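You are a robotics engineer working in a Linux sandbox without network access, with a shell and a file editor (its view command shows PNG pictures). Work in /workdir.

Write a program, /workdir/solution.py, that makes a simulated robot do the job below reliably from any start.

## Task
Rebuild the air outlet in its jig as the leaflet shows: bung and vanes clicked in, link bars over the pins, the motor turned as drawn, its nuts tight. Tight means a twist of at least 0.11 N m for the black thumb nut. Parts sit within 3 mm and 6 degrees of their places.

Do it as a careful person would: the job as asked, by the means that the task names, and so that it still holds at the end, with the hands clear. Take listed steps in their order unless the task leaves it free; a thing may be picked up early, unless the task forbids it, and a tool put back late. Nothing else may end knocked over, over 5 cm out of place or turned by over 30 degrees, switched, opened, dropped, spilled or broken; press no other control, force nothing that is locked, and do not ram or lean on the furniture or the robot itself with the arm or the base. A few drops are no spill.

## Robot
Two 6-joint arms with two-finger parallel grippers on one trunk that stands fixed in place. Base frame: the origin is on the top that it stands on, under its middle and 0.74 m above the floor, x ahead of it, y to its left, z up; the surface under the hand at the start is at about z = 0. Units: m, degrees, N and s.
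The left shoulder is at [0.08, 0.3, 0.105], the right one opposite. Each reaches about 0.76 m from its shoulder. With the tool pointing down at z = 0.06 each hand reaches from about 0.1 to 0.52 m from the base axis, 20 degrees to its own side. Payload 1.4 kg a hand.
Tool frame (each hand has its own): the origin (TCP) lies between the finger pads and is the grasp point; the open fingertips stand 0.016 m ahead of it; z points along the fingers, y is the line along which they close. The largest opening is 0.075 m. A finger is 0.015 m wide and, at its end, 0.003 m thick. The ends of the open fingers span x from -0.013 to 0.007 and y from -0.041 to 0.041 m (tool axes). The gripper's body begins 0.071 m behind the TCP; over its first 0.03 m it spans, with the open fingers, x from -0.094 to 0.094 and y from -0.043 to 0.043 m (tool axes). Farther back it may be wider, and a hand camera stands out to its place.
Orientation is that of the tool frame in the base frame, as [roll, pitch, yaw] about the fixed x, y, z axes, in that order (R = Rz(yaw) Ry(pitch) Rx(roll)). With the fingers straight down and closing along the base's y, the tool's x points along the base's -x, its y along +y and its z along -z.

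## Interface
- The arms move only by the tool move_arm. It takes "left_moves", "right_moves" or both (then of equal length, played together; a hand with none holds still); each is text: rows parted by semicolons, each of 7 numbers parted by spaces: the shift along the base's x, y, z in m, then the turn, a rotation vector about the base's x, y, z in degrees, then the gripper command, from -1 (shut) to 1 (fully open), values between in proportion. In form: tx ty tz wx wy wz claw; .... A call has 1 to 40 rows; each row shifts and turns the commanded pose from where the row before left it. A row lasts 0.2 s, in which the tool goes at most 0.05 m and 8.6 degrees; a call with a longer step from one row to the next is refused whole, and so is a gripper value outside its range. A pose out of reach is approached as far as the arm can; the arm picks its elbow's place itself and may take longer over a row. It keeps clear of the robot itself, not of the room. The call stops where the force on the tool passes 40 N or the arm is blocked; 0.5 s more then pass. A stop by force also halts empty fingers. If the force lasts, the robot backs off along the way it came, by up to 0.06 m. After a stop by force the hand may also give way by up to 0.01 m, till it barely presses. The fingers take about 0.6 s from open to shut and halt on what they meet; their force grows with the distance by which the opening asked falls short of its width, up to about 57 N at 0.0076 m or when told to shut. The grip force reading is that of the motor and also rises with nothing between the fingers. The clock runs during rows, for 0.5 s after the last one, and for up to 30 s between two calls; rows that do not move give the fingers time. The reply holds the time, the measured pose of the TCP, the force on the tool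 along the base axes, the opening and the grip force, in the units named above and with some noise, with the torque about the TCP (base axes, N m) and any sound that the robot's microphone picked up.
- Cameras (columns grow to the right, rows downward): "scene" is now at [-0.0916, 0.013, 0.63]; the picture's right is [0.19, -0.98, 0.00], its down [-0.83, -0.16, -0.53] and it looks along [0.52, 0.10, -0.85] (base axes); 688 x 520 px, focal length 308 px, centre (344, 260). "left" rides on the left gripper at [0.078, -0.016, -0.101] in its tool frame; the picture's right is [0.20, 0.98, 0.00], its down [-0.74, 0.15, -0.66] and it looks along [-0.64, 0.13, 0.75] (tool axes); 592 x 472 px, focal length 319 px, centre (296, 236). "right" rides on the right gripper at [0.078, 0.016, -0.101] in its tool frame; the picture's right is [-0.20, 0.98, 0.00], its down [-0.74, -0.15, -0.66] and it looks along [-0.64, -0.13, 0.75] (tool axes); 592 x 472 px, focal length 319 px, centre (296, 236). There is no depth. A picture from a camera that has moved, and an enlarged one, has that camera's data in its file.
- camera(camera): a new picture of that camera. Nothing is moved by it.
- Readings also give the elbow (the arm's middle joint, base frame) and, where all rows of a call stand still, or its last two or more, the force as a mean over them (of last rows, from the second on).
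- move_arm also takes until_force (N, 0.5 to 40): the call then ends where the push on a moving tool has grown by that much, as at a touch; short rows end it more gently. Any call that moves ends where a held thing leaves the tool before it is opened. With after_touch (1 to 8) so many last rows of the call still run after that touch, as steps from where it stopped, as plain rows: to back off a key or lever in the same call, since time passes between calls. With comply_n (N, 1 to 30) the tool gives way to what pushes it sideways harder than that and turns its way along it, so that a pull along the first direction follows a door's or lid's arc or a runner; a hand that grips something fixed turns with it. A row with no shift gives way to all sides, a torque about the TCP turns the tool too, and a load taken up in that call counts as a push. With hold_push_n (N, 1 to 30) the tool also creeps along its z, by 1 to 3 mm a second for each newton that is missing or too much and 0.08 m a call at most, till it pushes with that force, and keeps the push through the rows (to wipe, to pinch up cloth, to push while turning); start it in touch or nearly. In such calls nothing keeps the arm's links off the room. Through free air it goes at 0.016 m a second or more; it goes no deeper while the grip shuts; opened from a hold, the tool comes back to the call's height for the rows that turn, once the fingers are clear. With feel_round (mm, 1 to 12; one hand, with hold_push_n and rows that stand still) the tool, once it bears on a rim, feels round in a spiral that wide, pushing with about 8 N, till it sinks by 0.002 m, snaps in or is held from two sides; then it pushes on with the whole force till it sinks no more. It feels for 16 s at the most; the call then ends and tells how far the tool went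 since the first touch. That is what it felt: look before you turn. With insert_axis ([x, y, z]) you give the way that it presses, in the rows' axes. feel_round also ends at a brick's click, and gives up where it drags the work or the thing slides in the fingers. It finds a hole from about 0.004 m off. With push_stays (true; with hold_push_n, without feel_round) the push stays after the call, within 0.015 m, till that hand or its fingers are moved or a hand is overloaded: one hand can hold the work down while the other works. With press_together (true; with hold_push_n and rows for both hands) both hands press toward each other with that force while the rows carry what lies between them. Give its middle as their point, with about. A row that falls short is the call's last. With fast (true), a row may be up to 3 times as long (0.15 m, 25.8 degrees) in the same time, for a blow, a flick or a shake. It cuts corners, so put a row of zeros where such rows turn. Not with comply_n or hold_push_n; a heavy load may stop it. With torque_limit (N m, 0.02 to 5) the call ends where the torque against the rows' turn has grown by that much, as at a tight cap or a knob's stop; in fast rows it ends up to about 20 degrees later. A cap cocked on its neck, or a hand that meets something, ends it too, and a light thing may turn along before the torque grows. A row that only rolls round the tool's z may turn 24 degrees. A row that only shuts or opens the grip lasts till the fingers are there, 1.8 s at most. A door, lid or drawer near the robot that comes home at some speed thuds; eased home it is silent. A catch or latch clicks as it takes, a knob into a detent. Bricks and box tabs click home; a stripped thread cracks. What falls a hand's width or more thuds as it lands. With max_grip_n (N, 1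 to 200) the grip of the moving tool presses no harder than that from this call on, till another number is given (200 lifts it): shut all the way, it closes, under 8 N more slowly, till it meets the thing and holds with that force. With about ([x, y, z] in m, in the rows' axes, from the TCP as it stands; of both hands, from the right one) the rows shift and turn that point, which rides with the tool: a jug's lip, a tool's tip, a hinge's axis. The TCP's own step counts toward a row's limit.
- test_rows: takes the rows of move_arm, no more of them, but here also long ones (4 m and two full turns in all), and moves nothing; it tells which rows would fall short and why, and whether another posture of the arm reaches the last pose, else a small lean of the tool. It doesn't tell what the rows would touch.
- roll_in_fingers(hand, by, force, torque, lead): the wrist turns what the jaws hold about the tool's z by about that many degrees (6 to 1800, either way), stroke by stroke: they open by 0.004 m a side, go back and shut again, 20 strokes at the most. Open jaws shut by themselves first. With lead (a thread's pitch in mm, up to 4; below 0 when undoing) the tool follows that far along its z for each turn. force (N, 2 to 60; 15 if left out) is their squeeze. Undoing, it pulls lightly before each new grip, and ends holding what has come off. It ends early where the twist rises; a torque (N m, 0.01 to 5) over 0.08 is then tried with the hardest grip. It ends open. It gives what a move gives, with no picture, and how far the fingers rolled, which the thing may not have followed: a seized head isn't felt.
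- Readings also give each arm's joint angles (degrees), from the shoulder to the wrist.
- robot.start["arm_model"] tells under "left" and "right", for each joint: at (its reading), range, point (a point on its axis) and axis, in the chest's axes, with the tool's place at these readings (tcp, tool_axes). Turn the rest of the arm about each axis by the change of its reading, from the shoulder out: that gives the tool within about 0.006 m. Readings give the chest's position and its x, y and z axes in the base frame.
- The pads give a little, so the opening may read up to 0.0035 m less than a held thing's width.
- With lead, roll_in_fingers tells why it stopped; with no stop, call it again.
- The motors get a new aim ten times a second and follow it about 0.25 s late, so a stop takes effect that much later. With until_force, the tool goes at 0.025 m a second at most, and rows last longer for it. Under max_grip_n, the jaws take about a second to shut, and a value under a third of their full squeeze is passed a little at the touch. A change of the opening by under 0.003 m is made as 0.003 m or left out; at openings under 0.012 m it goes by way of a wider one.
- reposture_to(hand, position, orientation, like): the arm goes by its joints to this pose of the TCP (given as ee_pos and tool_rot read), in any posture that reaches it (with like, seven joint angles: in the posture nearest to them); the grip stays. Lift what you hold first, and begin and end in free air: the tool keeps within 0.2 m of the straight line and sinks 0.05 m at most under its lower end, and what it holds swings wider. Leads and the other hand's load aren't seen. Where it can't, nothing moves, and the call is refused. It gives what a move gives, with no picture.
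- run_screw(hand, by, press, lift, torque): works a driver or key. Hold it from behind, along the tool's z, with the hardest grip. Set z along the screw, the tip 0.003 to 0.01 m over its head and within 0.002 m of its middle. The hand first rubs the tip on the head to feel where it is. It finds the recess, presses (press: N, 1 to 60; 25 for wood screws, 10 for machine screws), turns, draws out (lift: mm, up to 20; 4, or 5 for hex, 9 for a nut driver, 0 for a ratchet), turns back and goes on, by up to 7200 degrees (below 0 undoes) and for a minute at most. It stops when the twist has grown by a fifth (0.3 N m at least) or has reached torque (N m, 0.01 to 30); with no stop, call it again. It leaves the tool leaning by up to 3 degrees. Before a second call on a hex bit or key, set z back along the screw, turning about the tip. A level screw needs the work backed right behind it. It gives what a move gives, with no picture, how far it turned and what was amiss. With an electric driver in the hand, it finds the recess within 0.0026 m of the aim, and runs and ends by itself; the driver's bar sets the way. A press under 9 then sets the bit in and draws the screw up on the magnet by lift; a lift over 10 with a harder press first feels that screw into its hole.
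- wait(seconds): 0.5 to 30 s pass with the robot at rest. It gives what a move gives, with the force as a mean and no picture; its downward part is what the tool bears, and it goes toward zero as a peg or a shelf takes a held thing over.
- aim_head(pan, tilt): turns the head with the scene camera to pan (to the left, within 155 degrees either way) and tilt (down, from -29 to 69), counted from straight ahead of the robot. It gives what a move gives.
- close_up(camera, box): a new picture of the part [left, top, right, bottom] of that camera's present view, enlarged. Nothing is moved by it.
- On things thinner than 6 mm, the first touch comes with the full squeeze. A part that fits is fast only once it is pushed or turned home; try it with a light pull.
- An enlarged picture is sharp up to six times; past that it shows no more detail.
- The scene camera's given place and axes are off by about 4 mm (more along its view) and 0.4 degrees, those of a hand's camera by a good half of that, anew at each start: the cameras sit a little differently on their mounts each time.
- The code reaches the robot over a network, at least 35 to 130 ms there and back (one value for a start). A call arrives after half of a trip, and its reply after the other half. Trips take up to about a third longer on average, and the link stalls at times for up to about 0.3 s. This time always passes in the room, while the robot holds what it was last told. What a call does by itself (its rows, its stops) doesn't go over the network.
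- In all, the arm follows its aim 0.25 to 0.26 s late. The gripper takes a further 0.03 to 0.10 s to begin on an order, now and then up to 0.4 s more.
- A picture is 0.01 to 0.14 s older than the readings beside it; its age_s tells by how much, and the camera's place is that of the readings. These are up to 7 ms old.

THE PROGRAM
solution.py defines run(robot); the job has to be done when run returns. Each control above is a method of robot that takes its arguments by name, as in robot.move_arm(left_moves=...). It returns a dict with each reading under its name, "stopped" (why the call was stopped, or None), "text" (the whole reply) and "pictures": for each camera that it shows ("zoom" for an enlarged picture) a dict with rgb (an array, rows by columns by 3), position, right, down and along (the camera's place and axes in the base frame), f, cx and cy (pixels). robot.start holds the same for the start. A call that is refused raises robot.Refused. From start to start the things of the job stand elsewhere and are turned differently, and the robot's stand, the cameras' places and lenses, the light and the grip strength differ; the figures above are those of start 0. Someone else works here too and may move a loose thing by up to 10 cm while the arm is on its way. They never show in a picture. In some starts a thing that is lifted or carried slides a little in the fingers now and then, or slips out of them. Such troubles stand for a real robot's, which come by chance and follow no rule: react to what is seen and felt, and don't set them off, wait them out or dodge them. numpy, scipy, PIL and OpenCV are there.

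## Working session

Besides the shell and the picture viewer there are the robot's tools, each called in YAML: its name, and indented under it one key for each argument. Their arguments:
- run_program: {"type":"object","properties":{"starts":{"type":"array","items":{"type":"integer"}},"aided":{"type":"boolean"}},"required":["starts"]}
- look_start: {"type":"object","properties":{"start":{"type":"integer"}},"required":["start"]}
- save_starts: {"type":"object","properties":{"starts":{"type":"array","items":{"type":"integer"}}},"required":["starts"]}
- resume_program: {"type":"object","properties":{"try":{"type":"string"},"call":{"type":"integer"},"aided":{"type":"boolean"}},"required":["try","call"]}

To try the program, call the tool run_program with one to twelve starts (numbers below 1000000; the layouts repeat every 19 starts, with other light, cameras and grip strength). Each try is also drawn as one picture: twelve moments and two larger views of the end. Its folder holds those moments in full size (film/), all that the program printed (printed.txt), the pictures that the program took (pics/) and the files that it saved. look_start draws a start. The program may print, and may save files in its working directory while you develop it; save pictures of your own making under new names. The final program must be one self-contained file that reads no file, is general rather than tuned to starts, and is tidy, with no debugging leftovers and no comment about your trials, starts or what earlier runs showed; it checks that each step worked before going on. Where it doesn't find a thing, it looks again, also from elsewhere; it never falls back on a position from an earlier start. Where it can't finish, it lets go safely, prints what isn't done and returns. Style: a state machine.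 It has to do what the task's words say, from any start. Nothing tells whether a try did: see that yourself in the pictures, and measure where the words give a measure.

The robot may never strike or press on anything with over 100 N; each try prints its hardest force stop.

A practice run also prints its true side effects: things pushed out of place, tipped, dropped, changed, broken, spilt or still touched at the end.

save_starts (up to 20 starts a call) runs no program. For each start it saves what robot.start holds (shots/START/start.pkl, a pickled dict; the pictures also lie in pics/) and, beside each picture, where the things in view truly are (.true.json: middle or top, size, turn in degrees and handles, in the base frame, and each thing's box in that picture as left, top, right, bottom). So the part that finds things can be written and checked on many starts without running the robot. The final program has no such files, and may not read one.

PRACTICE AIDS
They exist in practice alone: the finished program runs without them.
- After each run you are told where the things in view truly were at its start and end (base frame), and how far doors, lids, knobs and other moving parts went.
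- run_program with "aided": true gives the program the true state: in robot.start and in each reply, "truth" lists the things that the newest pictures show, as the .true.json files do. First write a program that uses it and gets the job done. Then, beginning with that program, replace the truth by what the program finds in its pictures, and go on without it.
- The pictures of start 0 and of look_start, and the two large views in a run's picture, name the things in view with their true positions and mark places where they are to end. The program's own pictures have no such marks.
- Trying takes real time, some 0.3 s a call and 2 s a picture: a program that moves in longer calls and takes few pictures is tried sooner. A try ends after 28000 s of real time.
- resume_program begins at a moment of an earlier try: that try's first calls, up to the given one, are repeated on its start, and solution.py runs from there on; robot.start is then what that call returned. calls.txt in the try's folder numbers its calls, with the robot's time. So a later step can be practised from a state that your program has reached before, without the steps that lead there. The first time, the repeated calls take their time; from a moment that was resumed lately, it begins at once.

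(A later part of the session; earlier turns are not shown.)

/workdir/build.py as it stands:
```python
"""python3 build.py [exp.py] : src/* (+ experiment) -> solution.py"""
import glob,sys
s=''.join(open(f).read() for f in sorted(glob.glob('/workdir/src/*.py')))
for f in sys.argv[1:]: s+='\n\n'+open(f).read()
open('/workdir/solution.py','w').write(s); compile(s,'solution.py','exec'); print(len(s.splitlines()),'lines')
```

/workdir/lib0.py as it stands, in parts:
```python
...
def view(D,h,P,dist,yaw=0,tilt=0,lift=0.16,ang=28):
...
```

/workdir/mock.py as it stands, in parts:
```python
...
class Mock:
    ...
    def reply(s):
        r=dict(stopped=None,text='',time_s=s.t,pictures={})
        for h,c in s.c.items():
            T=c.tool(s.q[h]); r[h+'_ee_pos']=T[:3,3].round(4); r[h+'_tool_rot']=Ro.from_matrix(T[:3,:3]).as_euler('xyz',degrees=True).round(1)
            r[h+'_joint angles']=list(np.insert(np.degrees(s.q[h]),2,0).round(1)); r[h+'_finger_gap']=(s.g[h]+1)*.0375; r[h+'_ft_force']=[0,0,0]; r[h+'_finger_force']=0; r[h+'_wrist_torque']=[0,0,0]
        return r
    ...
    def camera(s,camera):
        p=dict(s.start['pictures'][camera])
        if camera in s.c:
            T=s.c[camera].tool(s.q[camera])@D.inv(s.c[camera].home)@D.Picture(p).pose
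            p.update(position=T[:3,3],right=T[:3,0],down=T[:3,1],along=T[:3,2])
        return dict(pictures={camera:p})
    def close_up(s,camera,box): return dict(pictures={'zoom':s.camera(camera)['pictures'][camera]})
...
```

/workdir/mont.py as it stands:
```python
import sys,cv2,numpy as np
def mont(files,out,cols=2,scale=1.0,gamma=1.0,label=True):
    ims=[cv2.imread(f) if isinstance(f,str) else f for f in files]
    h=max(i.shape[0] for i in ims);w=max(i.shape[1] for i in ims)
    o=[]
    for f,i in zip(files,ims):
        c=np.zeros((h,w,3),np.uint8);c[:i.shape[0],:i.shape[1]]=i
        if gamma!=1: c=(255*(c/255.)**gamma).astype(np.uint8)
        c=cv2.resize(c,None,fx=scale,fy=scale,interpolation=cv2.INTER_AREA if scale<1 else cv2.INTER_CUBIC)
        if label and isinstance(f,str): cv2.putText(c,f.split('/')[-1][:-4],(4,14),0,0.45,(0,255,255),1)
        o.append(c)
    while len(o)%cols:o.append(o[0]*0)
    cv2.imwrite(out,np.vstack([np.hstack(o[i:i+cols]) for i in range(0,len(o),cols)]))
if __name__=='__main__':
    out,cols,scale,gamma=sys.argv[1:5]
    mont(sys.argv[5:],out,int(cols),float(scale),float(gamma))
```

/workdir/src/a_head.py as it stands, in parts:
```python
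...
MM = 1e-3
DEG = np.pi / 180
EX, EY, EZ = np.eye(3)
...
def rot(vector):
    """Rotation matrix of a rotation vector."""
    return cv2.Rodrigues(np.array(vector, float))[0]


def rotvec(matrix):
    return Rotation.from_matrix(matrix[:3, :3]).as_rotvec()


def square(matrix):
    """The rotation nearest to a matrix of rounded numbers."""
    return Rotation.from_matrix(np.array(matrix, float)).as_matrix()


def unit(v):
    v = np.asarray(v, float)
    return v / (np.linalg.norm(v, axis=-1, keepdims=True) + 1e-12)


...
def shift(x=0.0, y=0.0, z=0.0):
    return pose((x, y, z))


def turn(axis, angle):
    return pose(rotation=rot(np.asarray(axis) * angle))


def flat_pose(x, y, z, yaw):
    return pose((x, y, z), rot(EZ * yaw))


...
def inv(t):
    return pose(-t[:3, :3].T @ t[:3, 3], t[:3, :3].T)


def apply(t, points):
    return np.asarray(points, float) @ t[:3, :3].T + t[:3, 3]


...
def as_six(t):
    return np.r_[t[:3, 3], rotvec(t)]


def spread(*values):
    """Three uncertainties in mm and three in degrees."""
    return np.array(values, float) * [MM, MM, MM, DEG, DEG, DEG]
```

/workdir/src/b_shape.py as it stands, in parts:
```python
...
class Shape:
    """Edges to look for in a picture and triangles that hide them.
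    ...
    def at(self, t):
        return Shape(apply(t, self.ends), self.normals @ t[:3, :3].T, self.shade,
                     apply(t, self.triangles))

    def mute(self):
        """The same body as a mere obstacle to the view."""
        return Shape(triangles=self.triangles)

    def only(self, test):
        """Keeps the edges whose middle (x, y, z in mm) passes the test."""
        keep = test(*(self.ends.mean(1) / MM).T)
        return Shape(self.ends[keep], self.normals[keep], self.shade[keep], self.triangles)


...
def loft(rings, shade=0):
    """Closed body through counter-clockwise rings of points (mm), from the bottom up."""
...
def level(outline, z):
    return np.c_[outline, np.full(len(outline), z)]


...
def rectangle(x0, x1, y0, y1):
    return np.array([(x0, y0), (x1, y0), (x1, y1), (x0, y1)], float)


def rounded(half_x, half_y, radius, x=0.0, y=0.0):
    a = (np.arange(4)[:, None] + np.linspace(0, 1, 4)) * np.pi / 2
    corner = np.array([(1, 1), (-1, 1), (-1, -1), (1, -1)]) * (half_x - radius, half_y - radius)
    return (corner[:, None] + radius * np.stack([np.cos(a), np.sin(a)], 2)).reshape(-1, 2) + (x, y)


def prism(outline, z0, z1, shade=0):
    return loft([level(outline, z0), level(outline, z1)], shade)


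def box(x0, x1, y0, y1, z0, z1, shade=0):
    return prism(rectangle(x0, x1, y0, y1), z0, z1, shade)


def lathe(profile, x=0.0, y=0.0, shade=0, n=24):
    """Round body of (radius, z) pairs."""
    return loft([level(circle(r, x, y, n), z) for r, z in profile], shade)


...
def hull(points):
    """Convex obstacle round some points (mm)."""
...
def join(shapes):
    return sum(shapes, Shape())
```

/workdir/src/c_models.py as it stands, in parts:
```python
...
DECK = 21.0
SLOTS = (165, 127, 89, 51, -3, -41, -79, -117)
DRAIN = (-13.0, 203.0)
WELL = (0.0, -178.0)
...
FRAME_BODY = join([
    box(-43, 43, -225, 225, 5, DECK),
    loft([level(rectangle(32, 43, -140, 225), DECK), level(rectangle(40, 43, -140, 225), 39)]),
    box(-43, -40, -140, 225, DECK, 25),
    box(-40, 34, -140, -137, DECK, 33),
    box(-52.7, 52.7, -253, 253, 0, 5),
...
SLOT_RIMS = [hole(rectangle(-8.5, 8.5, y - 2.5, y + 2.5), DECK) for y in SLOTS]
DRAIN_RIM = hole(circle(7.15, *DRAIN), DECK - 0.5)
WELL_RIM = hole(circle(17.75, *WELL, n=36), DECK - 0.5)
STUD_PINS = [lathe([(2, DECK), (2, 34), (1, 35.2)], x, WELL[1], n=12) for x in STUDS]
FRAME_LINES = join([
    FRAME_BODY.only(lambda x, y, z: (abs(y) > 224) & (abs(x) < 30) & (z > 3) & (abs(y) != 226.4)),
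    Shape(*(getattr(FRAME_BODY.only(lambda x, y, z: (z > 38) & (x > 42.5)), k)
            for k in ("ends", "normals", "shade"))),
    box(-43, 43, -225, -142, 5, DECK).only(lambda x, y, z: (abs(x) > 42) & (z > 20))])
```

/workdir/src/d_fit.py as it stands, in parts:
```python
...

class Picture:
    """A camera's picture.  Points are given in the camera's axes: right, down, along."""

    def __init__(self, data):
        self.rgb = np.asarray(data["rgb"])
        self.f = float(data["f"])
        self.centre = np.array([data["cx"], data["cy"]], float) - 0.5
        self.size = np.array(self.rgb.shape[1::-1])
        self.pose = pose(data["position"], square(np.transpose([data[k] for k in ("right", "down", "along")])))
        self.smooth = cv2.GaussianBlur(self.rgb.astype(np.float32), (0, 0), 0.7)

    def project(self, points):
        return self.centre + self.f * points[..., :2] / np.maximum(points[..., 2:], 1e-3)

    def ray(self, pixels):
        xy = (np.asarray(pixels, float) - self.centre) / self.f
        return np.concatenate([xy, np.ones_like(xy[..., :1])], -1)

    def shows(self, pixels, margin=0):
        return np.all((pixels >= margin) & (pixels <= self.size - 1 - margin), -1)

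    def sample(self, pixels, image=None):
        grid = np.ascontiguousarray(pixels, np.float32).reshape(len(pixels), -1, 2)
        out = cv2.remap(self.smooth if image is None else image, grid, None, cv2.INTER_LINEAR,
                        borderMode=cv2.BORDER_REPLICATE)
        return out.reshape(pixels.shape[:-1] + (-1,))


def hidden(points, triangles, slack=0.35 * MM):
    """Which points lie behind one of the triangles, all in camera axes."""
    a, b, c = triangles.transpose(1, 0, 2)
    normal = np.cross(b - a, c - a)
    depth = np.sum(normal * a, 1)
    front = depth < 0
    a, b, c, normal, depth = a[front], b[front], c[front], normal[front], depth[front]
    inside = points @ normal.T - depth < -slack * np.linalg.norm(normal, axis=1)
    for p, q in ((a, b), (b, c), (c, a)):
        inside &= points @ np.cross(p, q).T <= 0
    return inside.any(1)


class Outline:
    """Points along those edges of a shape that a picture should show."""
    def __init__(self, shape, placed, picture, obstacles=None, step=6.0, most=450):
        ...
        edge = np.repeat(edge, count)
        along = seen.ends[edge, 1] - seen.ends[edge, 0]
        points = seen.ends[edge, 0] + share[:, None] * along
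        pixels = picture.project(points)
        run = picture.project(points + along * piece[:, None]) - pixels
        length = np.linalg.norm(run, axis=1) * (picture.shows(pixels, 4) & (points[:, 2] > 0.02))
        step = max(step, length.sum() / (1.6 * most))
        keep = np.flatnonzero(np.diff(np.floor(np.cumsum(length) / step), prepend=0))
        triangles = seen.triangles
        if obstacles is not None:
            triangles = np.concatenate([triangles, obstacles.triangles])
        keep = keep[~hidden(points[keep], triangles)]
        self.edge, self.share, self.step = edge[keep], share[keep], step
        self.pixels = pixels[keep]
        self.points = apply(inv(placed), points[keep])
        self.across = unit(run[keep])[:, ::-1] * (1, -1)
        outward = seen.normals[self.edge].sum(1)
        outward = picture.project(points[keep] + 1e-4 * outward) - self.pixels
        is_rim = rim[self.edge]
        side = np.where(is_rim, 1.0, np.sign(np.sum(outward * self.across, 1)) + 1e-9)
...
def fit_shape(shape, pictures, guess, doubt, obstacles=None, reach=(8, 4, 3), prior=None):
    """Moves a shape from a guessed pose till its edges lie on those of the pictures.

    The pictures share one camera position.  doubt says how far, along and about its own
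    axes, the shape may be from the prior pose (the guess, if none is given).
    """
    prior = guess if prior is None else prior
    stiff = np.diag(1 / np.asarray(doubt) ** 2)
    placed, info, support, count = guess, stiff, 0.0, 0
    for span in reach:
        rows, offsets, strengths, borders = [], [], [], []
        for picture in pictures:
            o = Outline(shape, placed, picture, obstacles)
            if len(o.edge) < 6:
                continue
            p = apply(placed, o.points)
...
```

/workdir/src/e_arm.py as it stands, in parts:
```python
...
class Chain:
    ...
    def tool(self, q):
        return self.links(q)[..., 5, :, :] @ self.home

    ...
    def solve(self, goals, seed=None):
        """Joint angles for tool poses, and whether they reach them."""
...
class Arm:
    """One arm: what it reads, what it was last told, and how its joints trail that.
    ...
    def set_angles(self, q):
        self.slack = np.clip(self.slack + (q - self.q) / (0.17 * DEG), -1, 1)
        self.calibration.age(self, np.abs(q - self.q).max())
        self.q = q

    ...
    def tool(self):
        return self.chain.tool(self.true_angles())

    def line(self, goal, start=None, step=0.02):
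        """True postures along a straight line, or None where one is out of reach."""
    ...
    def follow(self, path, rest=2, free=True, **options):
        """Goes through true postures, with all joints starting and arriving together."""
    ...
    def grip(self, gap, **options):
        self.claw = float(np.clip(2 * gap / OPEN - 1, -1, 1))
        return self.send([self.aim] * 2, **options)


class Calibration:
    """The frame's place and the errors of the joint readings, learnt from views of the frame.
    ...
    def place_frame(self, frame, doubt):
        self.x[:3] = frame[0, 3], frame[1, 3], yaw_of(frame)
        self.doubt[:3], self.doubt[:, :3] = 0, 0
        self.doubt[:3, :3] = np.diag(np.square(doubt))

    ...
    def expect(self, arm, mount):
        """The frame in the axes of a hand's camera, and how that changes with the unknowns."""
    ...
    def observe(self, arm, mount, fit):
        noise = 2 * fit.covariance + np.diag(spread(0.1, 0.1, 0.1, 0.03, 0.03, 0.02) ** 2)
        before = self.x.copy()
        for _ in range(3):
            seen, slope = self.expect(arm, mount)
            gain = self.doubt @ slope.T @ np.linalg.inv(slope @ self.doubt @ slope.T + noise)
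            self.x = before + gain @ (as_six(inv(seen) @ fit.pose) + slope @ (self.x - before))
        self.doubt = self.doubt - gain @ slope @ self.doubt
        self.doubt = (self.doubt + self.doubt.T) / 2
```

```bash
cd /workdir && python3 - <<'EOF'
s=open('src/b_shape.py').read()
s+='''def dots(shape, n=40):
    """Points spread over a shape's faces, with their normals."""
    a, b, c = shape.triangles.transpose(1, 0, 2)
    normal = np.cross(b - a, c - a)
    area = np.cumsum(np.linalg.norm(normal, axis=1))
    k = np.searchsorted(area, (np.arange(n) + 0.5) / n * area[-1])
    u, v = (np.arange(n)[:, None] * (0.7549, 0.5698) % 1).T[..., None]
    u, v = np.where(u + v > 1, 1 - u, u), np.where(u + v > 1, 1 - v, v)
    return a[k] + u * (b - a)[k] + v * (c - a)[k], unit(normal[k])


def spots(xs, ys, z):
    """A grid of points (mm) on a level face."""
    points = np.array([(x, y, z) for x in xs for y in ys], float) * MM
    return points, np.tile(EZ, (len(points), 1))


class Model:
    """A shape with patches of colour: (name of the colour, weight, points and normals)."""

    def __init__(self, shape, *patches):
        self.shape, self.patches = shape, patches


'''
open('src/b_shape.py','w').write(s)

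s=open('src/c_models.py').read()
s+='''FRAME_FACES = FRAME_BODY.mute() + join(SLOT_RIMS + STUD_PINS) + DRAIN_RIM + WELL_RIM + FRAME_LINES
FRAME = Model(
    FRAME_FACES,
    ("white", 3, spots((-30, -15, 15, 26), np.linspace(-215, 185, 9), DECK)),
    ("white", 2, spots((0,), np.add.outer(SLOTS, (-10, 10)).ravel(), DECK)),
    ("hollow", 4, spots((-4, 4), SLOTS, DECK)),
    ("hollow", 1, spots((-8, 8), (WELL[1] - 8, WELL[1] + 8), DECK)),
    ("hollow", 0.7, spots(DRAIN[:1], DRAIN[1:], DECK)),
    ("blue", 1, spots((-30, 0, 30), (-229.4, 229.4), 14)),
    ("table", 2, spots((-66,), np.linspace(-240, 240, 9), 0)))

# A vane's axes: origin under its collar, in the middle of the tongue; x toward its pin.
BLADE = prism(np.array([(9.3, 2.7), (22, 3), (24.2, 8), (24.4, 40.8), (6.6, 40.7), (2.7, 53), (-7.1, 57.2),
                        (-21.4, 53.1), (-29.6, 40.6), (-31.6, 30.5), (-25.9, 12.1), (-12.1, 2.8)]),
              -1.6, 1.6).at(turn(EX, 90 * DEG))
PIN = 18.6
VANE_BODY = join([BLADE, prism(rounded(13.5, 6, 3), 0, 2.5),
                  lathe([(1.8, 40.8), (1.8, 52), (0.4, 54.7)], PIN, n=12)])
HOLDER = box(-13.9, 13.9, -8, 8, -12, 0)
VANE = Model(VANE_BODY, ("black", 1, dots(VANE_BODY, 80)))
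VANE_IN_HOLDER = Model(VANE_BODY + HOLDER, ("black", 2, dots(VANE_BODY, 80)), ("wood", 1, dots(HOLDER, 60)))

# A finger from its root to its tip: z, the near and far x, and the inner and outer y.
FINGER = [(-42, 6.7, -55, 2.3, 19.3), (-25, 6.5, -40.1, 1.4, 12.35), (-11.6, 6.75, -26.9, 0.27, 6.65),
          (4, 6.3, -14.6, -0.15, 4.4), (14.5, 6.1, -4.75, -0.1, 2.5), (16, 2.5, -4.5, 0.5, 2)]


def fingers(gap):
    """The gripper as its own camera sees it, in tool axes."""
    half = gap / MM / 2
    shape = box(-94, 14, -50, 50, -120, -59).mute()
    for side in (1, -1):
        shape += loft([level(rectangle(far, near, *sorted((side * (half + a), side * (half + b)))), z)
                       for z, near, far, a, b in FINGER], -1).only(lambda x, y, z: z > -38)
        shape += hull([(x, side * (half + y), z) for z, near, far, outer in
                       ((-41, 7, -56, 20), (-52, 8, -94, 28), (-70, 8, -94, 28))
                       for x in (near, far) for y in (2, outer)])
    return shape

'''
open('src/c_models.py','w').write(s)

s=open('src/d_fit.py').read()
s=s.replace('''class Picture:
    """A camera's picture.  Points are given in the camera's axes: right, down, along."""

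    def __init__(self, data):
''','''# The ranges of lightness, blueness and greenness (logarithms) that make up each colour.
TABLE_TINT = (0.0, 0.42, 0.03)
COLOURS = {
    "table": ((-1.2, 0.25, -0.1), (0.7, 0.75, 0.15)),
    "white": ((0.1, -0.3, -0.1), (3.0, 0.22, 0.12)),
    "grey": ((-1.0, -0.35, -0.1), (3.0, 0.27, 0.12)),
    "hollow": ((-5.0, -0.4, -0.2), (0.05, 0.6, 0.2)),
    "black": ((-5.0, -0.45, -0.2), (-0.7, 0.6, 0.2)),
    "wood": ((-2.2, -1.2, -0.07), (0.9, -0.35, 0.25)),
    "brass": ((-2.0, -3.0, 0.22), (1.2, -0.6, 1.5)),
    "red": ((-2.5, -3.0, -2.0), (1.0, -0.5, -0.22)),
    "teal": ((-1.6, 0.45, 0.25), (1.0, 2.0, 1.0)),
    "blue": ((-1.6, 0.75, -0.15), (0.8, 2.0, 0.2))}
UNSEEN = 0.35


class Picture:
    """A camera's picture.  Points are given in the camera's axes: right, down, along."""

    def __init__(self, data):
''')
s=s.replace('''        self.smooth = cv2.GaussianBlur(self.rgb.astype(np.float32), (0, 0), 0.7)
''','''        self.smooth = cv2.GaussianBlur(self.rgb.astype(np.float32), (0, 0), 0.7)
        r, g, b = np.log(self.smooth + 4).transpose(2, 0, 1)
        self.tints = np.stack([(r + g + b) / 3, b - r, g - (r + b) / 2], 2)
        self.cover = Shape()
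        self.covered = np.zeros(self.rgb.shape[:2], np.uint8)
        self.maps = {}

    def cast(self):
        """How the table's tint in this picture differs from its usual one."""
        light, blue, green = tints = self.tints[::3, ::3].reshape(-1, 3).T
        table = (blue > 0.25) & (blue < 0.8) & (abs(green) < 0.15) & (light > 3.7)
        return np.median(tints[:, table], 1) - TABLE_TINT if table.sum() > 200 else np.array([4.4, 0, 0])

    def hide(self, shape):
        """Notes something that stands in the view."""
        self.cover += shape.mute()
        for triangle in shape.triangles[(shape.triangles[..., 2] > 0.01).all(1)]:
            cv2.fillConvexPoly(self.covered, np.clip(self.project(triangle), -9e3, 9e3).astype(np.int32), 1)

    def colour(self, name, blur=0):
        """How well each pixel has a colour, from 0 to 1."""
        if (name, blur) not in self.maps:
            if blur:
                image = cv2.GaussianBlur(self.colour(name), (0, 0), blur)
            else:
                low, high = np.array(COLOURS[name], np.float32)
                inside = np.minimum(self.tints - low, high - self.tints) / np.float32((0.25, 0.12, 0.08))
                image = np.where(self.covered, np.float32(UNSEEN), np.clip(inside + 0.5, 0, 1).prod(2))
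            self.maps[name, blur] = image
        return self.maps[name, blur]
''')
s=s.replace('''        triangles = seen.triangles
        if obstacles is not None:
            triangles = np.concatenate([triangles, obstacles.triangles])
''','''        triangles = np.concatenate([s.triangles for s in (seen, picture.cover, obstacles or Shape())])
''')
s=s.replace('''    The pictures share one camera position.  doubt says how far, along and about its own
    axes, the shape may be from the prior pose (the guess, if none is given).
''','''    The pictures share one camera position.  doubt is the covariance, along and about the
    shape's own axes, of its distance from the prior pose (the guess, if none is given).
''')
s=s.replace("stiff = np.diag(1 / np.asarray(doubt) ** 2)","stiff = np.linalg.inv(doubt)")
s+='''
def colour_scores(model, picture, poses, blur=0):
    """How well a model's colours match the picture at each of many poses."""
    total = 0
    for name, weight, (points, normals) in model.patches:
        seen = points @ poses[:, :3, :3].swapaxes(1, 2) + poses[:, None, :3, 3]
        facing = np.clip(-3 * np.sum(normals @ poses[:, :3, :3].swapaxes(1, 2) * unit(seen), 2), 0, 1)
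        pixels = picture.project(seen)
        match = np.where(picture.shows(pixels), picture.sample(pixels, picture.colour(name, blur))[..., 0], UNSEEN)
        total = total + weight * (np.sum(match * facing, 1) + UNSEEN / 4) / (facing.sum(1) + 1 / 4)
    return total / sum(patch[1] for patch in model.patches)


def search_colours(model, picture, guess, doubt, blur=4 * MM, tries=700, wanted=3):
    """Random search round a guess for a few different poses whose colours match."""
    random = np.random.default_rng(0)
    root = np.linalg.cholesky(doubt)
    blur = blur * picture.f / guess[2, 3]
    parents = np.zeros((1, 6))
    for scale in (1, 0.5, 0.25, 0.12, 0.06):
        draws = parents[np.arange(tries) % len(parents)] + scale * random.standard_normal((tries, 6))
        draws[:len(parents)] = parents
        moves = draws @ root.T
        poses = np.tile(np.eye(4), (tries, 1, 1))
        poses[:, :3, 3], poses[:, :3, :3] = moves[:, :3], Rotation.from_rotvec(moves[:, 3:]).as_matrix()
        poses = guess @ poses
        scores = colour_scores(model, picture, poses, round(blur * max(scale, 0.2)))
        order = np.argsort(0.002 * np.sum(draws ** 2, 1) - scores)
        best = []
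        while len(order) and len(best) < (wanted if scale < 0.1 else 12):
            best.append(order[0])
            order = order[np.linalg.norm(draws[order] - draws[order[0]], axis=1) > 0.3 + 0.7 * scale]
        parents = draws[best]
    return poses[best], scores[best]


def locate(model, picture, guess, doubt, obstacles=None, blur=4 * MM, tries=700):
    """The best fit of a model near a guess: first by its colours, then by its edges."""
    poses, scores = search_colours(model, picture, guess, doubt, blur, tries)
    span = int(np.clip(3 * MM * picture.f / guess[2, 3], 5, 14))
    fits = [fit_shape(model.shape, [picture], p, doubt, obstacles, (span, span * 2 // 3, 4, 3), guess)
            for p in poses[scores > scores.max() - 0.15]]
    for fit in fits:
        fit.colour = colour_scores(model, picture, fit.pose[None])[0]
    return max(fits, key=lambda fit: fit.support + fit.colour)

'''
open('src/d_fit.py','w').write(s)
s=open('src/a_head.py').read()
s=s.replace('''def spread(*values):
    """Three uncertainties in mm and three in degrees."""
    return np.array(values, float) * [MM, MM, MM, DEG, DEG, DEG]
''','''def spread(*values, of=None):
    """Covariance of three errors in mm and three in degrees.

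    They are along and about a thing's own axes or, given its pose, the axes it stands in.
    """
    axes = np.kron(np.eye(2), np.eye(3) if of is None else of[:3, :3])
    return axes.T @ np.diag(np.square(np.multiply(values, [MM, MM, MM, DEG, DEG, DEG]))) @ axes
''')
open('src/a_head.py','w').write(s)
s=open('src/e_arm.py').read()
s=s.replace("np.diag(spread(0.1, 0.1, 0.1, 0.03, 0.03, 0.02) ** 2)","spread(0.1, 0.1, 0.1, 0.03, 0.03, 0.02)")
s+='''

class Eye:
    """A camera.  On a hand, its true place follows from the calibration and from its fingers."""

    def __init__(self, robot, name, arm=None):
        self.robot, self.name, self.arm = robot, name, arm
        self.whole = Picture(robot.start["pictures"][name])
        self.cast = self.whole.cast()
        if arm:
            self.mount = self.told_mount = inv(arm.chain.home) @ self.whole.pose

    def pose(self):
        return self.arm.tool() @ self.mount if self.arm else self.whole.pose

    def look(self, points=None, most=4.0):
        """A new picture, enlarged so far that it just holds the points (base axes)."""
        size = self.whole.size
        if points is not None:
            pixels = np.clip(self.whole.project(apply(inv(self.pose()), points)), 0, size)
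            low, high = pixels.min(0), pixels.max(0)
            half = size / 2 * max(np.max((high - low) / size), 1 / most)
            middle = np.clip((low + high) / 2, half, size - half)
        if points is None or half[0] > 0.45 * size[0]:
            picture = Picture(self.robot.camera(camera=self.name)["pictures"][self.name])
        else:
            frame = [int(v) for v in np.r_[middle - half, middle + half]]
            picture = Picture(self.robot.close_up(camera=self.name, box=frame)["pictures"]["zoom"])
        picture.tints -= np.float32(self.cast)
        if self.arm:
            self.arm.set_angles(self.arm.chain.solve(picture.pose @ inv(self.told_mount), self.arm.q)[0])
            picture.pose = self.pose()
            picture.hide(fingers(self.arm.gap).at(inv(self.mount)))
        return picture

    def find_mount(self):
        """Finds where the camera sits from its view of the open fingers."""
        shape, told = fingers(self.arm.gap), inv(self.told_mount)
        picture = self.look(apply(self.arm.tool(), np.array([(0, -52, 22), (0, 52, 22), (0, 0, -20)]) * MM))
        picture.cover = Shape()
        doubt = spread(2.5, 2.5, 2.5, 0.25, 0.25, 0.25)
        fits = [fit_shape(shape, [picture], told @ shift(*start), doubt, reach=(20, 12, 8, 4, 3), prior=told)
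                for start in 3 * MM * np.vstack([(0, 0, 0), np.eye(3), -np.eye(3)])]
        fit = max(fits, key=lambda f: f.support)
        if fit.support > 0.6:
            self.mount = inv(fit.pose)
        return fit.support > 0.6

    def find_frame(self, picture, obstacles=None):
        """Fits the frame in a picture just taken and, if it fits, learns from that."""
        calibration = self.arm.calibration
        guess, slope = calibration.expect(self.arm, self.mount)
        doubt = slope @ calibration.doubt @ slope.T
        wide = 4 * doubt + spread(2, 2, 2, 1, 1, 1)
        fit = fit_shape(FRAME.shape, [picture], guess, wide, obstacles, (10, 6, 4, 3))
        if fit.support < 0.8 or np.trace(doubt[:3, :3]) > (6 * MM) ** 2:
            other = locate(FRAME, picture, guess, doubt + spread(2, 2, 2, 0.7, 0.7, 0.7), obstacles, 10 * MM, 2500)
            other = fit_shape(FRAME.shape, [picture], other.pose, wide, obstacles, (4, 3))
            fit = max(fit, other, key=lambda f: f.support)
        self.last = fit
        if fit.support < 0.65 or fit.count < 40:
            return False
        calibration.observe(self.arm, self.mount, fit)
        picture.pose = self.pose()
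        return True

'''
open('src/e_arm.py','w').write(s)
EOF
cat > exp/x0.py <<'EOF'
import pickle,time
np.set_printoptions(precision=2,suppress=True,linewidth=200)
DOWN=np.diag([-1.,1,-1])
def hand(p,yaw=0,tilt=0,roll=0): return pose(p,rot(EZ*yaw*DEG)@rot(-EY*tilt*DEG)@rot(EX*roll*DEG)@DOWN)
def six(T): return as_six(T)*np.r_[[1000]*3,[1/DEG]*3]
def sd(f): return np.sqrt(np.diag(f.covariance))*np.r_[[1000]*3,[1/DEG]*3]
def err(a,g):
    t=a.tool(); return np.r_[(t[:3,3]-g[:3,3])*1000,rotvec(t@inv(g))/DEG]
def go(a,g,step=0.04,**k):
    s=a.follow(a.line(g,step=step),**k)
    if s: print('STOP',s)
    return err(a,g)
NOTE=[0]
def note(tag,pic,*items):
    im=np.ascontiguousarray((255*(pic.rgb[:,:,::-1]/255.)**.6).astype(np.uint8))
    for sh,T in items:
        o=Outline(sh,T,pic,step=4,most=3000)
        for p,b in zip(np.round(o.pixels).astype(int),o.border): im[p[1],p[0]]=(0,0,255) if b else (0,255,255)
    NOTE[0]+=1; cv2.putText(im,'%d %s'%(NOTE[0],tag),(4,14),0,.5,(0,255,255),1); cv2.imwrite('n%03d_%s.jpg'%(NOTE[0],tag),im,[1,95])
def around(T,*half): return apply(T,np.array([(x,y,z) for x in(-1,1) for y in(-1,1) for z in(-1,1)])*half*MM)
def sound(r): return [l for l in r['text'].split('\n') if not any(k in l for k in('ee_pos','tool_rot','ft_force','torque:','finger_','joint','elbow','chest','time_s','mean force','head pan'))]
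EOF
cat > exp/e2.py <<'EOF'
def setup(robot,F=flat_pose(.318,.055,0,0)):
    cal=Calibration(); A={h:Arm(robot,h,cal) for h in('left','right')}; E={h:Eye(robot,h,A[h]) for h in A}
    cal.place_frame(F,(.005,.005,1*DEG))
    return cal,A,E
def frame_look(e,tag,pts=None,obst=None,**k):
    p=e.look(pts,**k); before=e.arm.calibration.expect(e.arm,e.mount)[0]; ok=e.find_frame(p,obst and obst.at(inv(p.pose))); f=e.last
    print(tag,'frame',ok,'sup %.2f n %d'%(f.support,f.count),'surprise',np.r_[(apply(inv(f.pose)@before@inv(before)@inv(e.mount),(0,0,0))-apply(inv(before)@inv(e.mount),(0,0,0)))*1000,six(inv(before)@f.pose)[3:]]); note(tag,p,(FRAME.shape,f.pose)); return p
def run(robot):
    cal,A,E=setup(robot); L,R=A['left'],A['right']
    for h,s in (('right',-1),('left',1)):
        a,e=A[h],E[h]
        go(a,hand([.3,.3*s,.17],0,10))
        go(a,hand([.25,.055+.17*s,.17],-20*s,10),rest=3); print('mount',e.find_mount(),e.mount[:3,3]*1000); frame_look(e,h)
        for p,y,t in (([.27,.055+.05*s,.12],-10*s,0),([.33,.055+.25*s,.17],-70*s,15),([.29,.055+.12*s,.13],10*s,20)):
            go(a,hand(p,y,t),rest=3); frame_look(e,h)
        print(cal.x[:3]*[1000,1000,1/DEG]); print(cal.x[cal.PART[h]].reshape(4,6)/DEG)
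        if s<0: go(a,hand([.25,-.3,.17],0,10))
    a,e=L,E['left']
    V=flat_pose(.4676,.162,.02,-5*DEG); G=hand([0,0,.040],0,15)
    go(a,hand([.36,.162,.16],-5,15)); a.grip(.04)
    for up,back,d in ((.06,.02,5),(.02,0,2)):
        go(a,V@shift(-back,0,up)@G,.02); p=e.look(around(V@shift(0,0,.022),45,30,45))
        f=locate(VANE_IN_HOLDER,p,inv(p.pose)@V,spread(d,d,2,1,1,d)); V2=p.pose@f.pose; print('vane %.2f %.2f'%(f.support,f.colour),six(inv(V)@V2),sd(f)); V=V2; note('vane',p,(VANE_IN_HOLDER.shape,f.pose))
    print(go(a,V@G,.007)); a.grip(0); print('gap',a.gap,a.reply['left_finger_force'],err(a,V@G))
    H=inv(a.tool())@V
    print(go(a,V@shift(0,0,.03)@G,.007,free=False),a.force); go(a,hand([.40,.162,.16],-5,15),.02)
    go(a,hand([.28,.06,.16],0,10))
    p=e.look(around(a.tool()@H@shift(0,0,.022),40,20,40)); f=locate(VANE,p,inv(e.mount)@H,spread(1.5,.3,1.5,.5,2,.5)); print('held %.2f %.2f'%(f.support,f.colour),six(inv(H)@e.mount@f.pose),sd(f)); note('held',p,(VANE.shape,f.pose))
    H=e.mount@f.pose
    for P,y,t in (([.28,-.05,.16],90,45),([.24,-.03,.13],60,50),([.30,-.05,.16],90,20)):
        go(R,hand([.27,-.15,.17],y*.7,30)); go(R,hand(P,y,t),rest=3); V=a.tool()@H
        p=E['right'].look(around(V@shift(0,0,.02),45,20,50)); f=locate(VANE,p,inv(p.pose)@V,spread(4,4,4,2,2,2)); print('side %.2f'%f.support,six(inv(V)@p.pose@f.pose)); note('side',p,(VANE.shape,f.pose))
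        pickle.dump(f.pose,open('side%d.pkl'%NOTE[0],'wb')); E['right'].look(around(p.pose@f.pose@shift(0,0,-.003),20,8,14),6)
EOF
python3 build.py exp/x0.py exp/e2.py; time python3 mock.py 0 2>&1 | tail -30 | cut -c1-150; rm tmp/n0*.jpg
```

```text
901 lines
mount True [  80.94   18.4  -104.68]
right frame False sup 0.20 n 32 surprise [ 13.17 -17.04   2.06   3.58   1.85   9.31]
right frame False sup 0.12 n 26 surprise [-0.61 -3.75 -3.56 -0.37  2.45 -0.56]
right frame False sup 0.16 n 24 surprise [ 2.39  5.15 -6.96  0.1  -0.45 -2.59]
right frame False sup 0.16 n 24 surprise [-30.97 -38.71 -24.78   7.35 -10.39  -5.54]
[318.  55.   0.]
[[0. 0. 0. 0. 0. 0.]
 [0. 0. 0. 0. 0. 0.]
 [0. 0. 0. 0. 0. 0.]
 [0. 0. 0. 0. 0. 0.]]
mount True [ 75.37 -14.43 -98.92]
left frame False sup 0.17 n 20 surprise [-35.71  -3.55 -13.51   0.23  -7.79  -1.82]
left frame False sup 0.22 n 42 surprise [ 3.79  6.8   3.79  3.27 -3.78 -1.26]
left frame False sup 0.24 n 28 surprise [ 12.29  -8.44 -19.9    0.62  -3.03  -1.91]
left frame False sup 0.36 n 58 surprise [ 19.22 -28.2  -12.72  -9.96  -4.29  -7.48]
[318.  55.   0.]
[[0. 0. 0. 0. 0. 0.]
 [0. 0. 0. 0. 0. 0.]
 [0. 0. 0. 0. 0. 0.]
 [0. 0. 0. 0. 0. 0.]]
vane 0.05 0.01 [ 6.09 -4.88  0.75  0.08  0.17 -1.93] [1.99 0.89 1.79 0.86 0.93 1.77]
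vane 0.07 0.11 [ 1.81  4.73  1.89 -0.58 -0.03  3.32] [1.09 0.62 1.34 0.72 0.75 0.75]
[ 0.02 -0.31  0.16 -0.07 -0.03 -0.04]
gap 0.0 0 [ 0.02 -0.31  0.16 -0.07 -0.03 -0.04]
[-0.35 -0.47 -0.02 -0.04  0.04 -0.04] [0 0 0]
held 0.07 0.21 [ 0.44 -0.11  0.03  0.19 -0.02  0.03] [1.04 0.26 1.05 0.36 0.89 0.47]
side 0.25 [ 3.04 -1.23 -3.75  0.02 -0.04  0.13]
side 0.09 [-7.9   3.36 -4.79 -0.1  -0.65 -0.56]
side 0.04 [-1.1  -1.18 -1.74  0.07  0.07  0.17]
real	0m3.555s
user	0m3.500s
sys	0m0.177s
```

run_program:
  starts: [0]

```text
start 0: the program ran to its end; ended at 69 s after 45 calls; force stops 0; side effects: w outlet vane3 is still touched; picture: runs/010_start0/film.png
truly, at the start (base frame, m): link bar middle [0.384, 0.477, 0.021], turned -112.0 degrees; link bar middle [0.43, 0.459, 0.021], turned -112.0 degrees; swing motor middle [0.371, -0.34, 0.019], turned -14.0 degrees; air vane middle [0.475, 0.282, 0.042], turned -95.0 degrees; air vane middle [0.471, 0.242, 0.042], turned -95.0 degrees; air vane middle [0.467, 0.202, 0.042], turned -95.0 degrees; air vane middle [0.464, 0.162, 0.042], turned -95.0 degrees; air vane middle [0.434, -0.113, 0.042], turned -96.0 degrees; air vane middle [0.43, -0.153, 0.042], turned -96.0 degrees; air vane middle [0.426, -0.193, 0.042], turned -96.0 degrees; air vane middle [0.422, -0.233, 0.042], turned -96.0 degrees; black thumb nut middle [0.236, -0.189, 0.009], turned -10.0 degrees; black thumb nut middle [0.506, -0.105, 0.009], turned 124.0 degrees; drain bung middle [0.521, -0.312, 0.013], turned 178.0 degrees; motor board middle [0.402, -0.36, 0.01], turned -90.0 degrees; vane board middle [0.473, 0.222, 0.01], turned -95.0 degrees
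truly, at the end (base frame, m): link bar middle [0.384, 0.477, 0.021], turned -112.0 degrees; link bar middle [0.43, 0.459, 0.021], turned -112.0 degrees; swing motor middle [0.371, -0.34, 0.019], turned -14.0 degrees; air vane middle [0.474, 0.282, 0.042], turned -96.0 degrees; air vane middle [0.47, 0.242, 0.042], turned -95.0 degrees; air vane middle [0.466, 0.202, 0.042], turned -95.0 degrees; air vane middle [0.251, 0.059, 0.143], turned -91.0 degrees; air vane middle [0.434, -0.113, 0.042], turned -96.0 degrees; air vane middle [0.426, -0.193, 0.042], turned -96.0 degrees; air vane middle [0.422, -0.233, 0.042], turned -96.0 degrees; black thumb nut middle [0.236, -0.189, 0.009], turned -10.0 degrees; drain bung middle [0.521, -0.312, 0.013], turned 178.0 degrees; outlet frame middle [0.318, 0.055, 0.022], turned -90.0 degrees; vane board middle [0.432, -0.173, 0.01], turned -96.0 degrees; vane board middle [0.472, 0.221, 0.01], turned -95.0 degrees; motor board middle [0.402, -0.36, 0.01], turned -90.0 degrees
mount True [  80.98   18.22 -105.17]
right frame True sup 0.99 n 190 surprise [-4.01  5.68  0.68 -1.77  0.45  0.39]
right frame True sup 1.00 n 231 surprise [ 1.41 -0.45 -5.14 -0.14  0.78  0.09]
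right frame True sup 1.00 n 169 surprise [ 1.81  1.97  0.6  -0.13  0.39 -0.3 ]
right frame True sup 0.92 n 190 surprise [-1.38 -0.39 -0.86  0.13  0.04  0.09]
[323.1   58.12   0.67]
[[ 0.31 -0.49 -0.09 -1.91 -0.79  0.08]
 [ 0.   -1.83 -0.54 -4.91 -1.99  0.  ]
 [ 0.08 -0.02  0.06 -0.05  0.09 -0.05]
 [ 0.    0.    0.06  0.05 -0.02  0.03]]
mount True [ 75.25 -14.29 -98.93]
left frame True sup 0.99 n 177 surprise [ 0.6  -5.37  2.63  2.31  3.02  1.35]
left frame True sup 1.00 n 177 surprise [-1.12 -0.2  -7.29  0.26  0.98 -0.02]
left frame True sup 1.00 n 149 surprise [-0.75  1.81  0.51 -0.14  0.97  0.25]
left frame True sup 0.99 n 171 surprise [-1.91 -0.52 -0.55  0.18 -0.12 -0.1 ]
[330.72  53.05  -0.41]
[[ 0.2  -0.72  0.25 -3.52 -1.4  -2.1 ]
 [ 0.   -1.27  0.27 -2.44 -3.91  0.  ]
 [-0.03 -0.11 -0.02 -0.   -0.05 -0.13]
 [ 0.02 -0.    0.03  0.02 -0.08  0.05]]
vane 0.80 0.58 [15.61 -2.22 -2.99 -0.14 -0.88 -0.82] [0.61 0.09 0.91 0.12 0.37 0.16]
vane 0.47 0.48 [ 0.61  1.01 -0.63  2.48  0.29  4.5 ] [0.44 0.09 0.7  0.14 0.49 0.18]
[ 1.57  1.32  2.57 -0.15 -0.7  -0.01]
gap 0.0047 57.0 [ 1.6   0.14  1.95 -0.15 -0.77  0.06]
[-2.88 -0.33 -5.32 -0.03  0.62  0.2 ] [-4.28  2.1  -1.81]
held 0.91 0.30 [-0.28 -1.66 -0.52 -3.96 -0.11 -1.47] [0.38 0.11 0.42 0.14 0.44 0.18]
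side 0.58 [-5.11 -0.88  0.76 -0.55  1.18 -0.31]
side 0.73 [-2.99  0.03 -0.12 -1.76  1.82 -2.1 ]
side 0.22 [ 1.05  8.07  0.48 -1.35 -0.11 -0.58]
```

```bash
cd /workdir && R=runs/010_start0; python3 mont.py tmp/a.png 3 0.9 1 $R/n009* $R/n010* $R/n011* $R/n012* $R/n013* $R/n014*; ls $R/pics | grep zoom.png | tr '\n' ' '; python3 mont.py tmp/b.png 3 0.8 0.5 $(ls $R/pics/*zoom.png | tail -5 | sed -n '1p;3p;5p')
```

```text
003_zoom.png 017_zoom.png 030_zoom.png 033_zoom.png 040_zoom.png 044_zoom.png 045_zoom.png 049_zoom.png 050_zoom.png 054_zoom.png 055_zoom.png 
```

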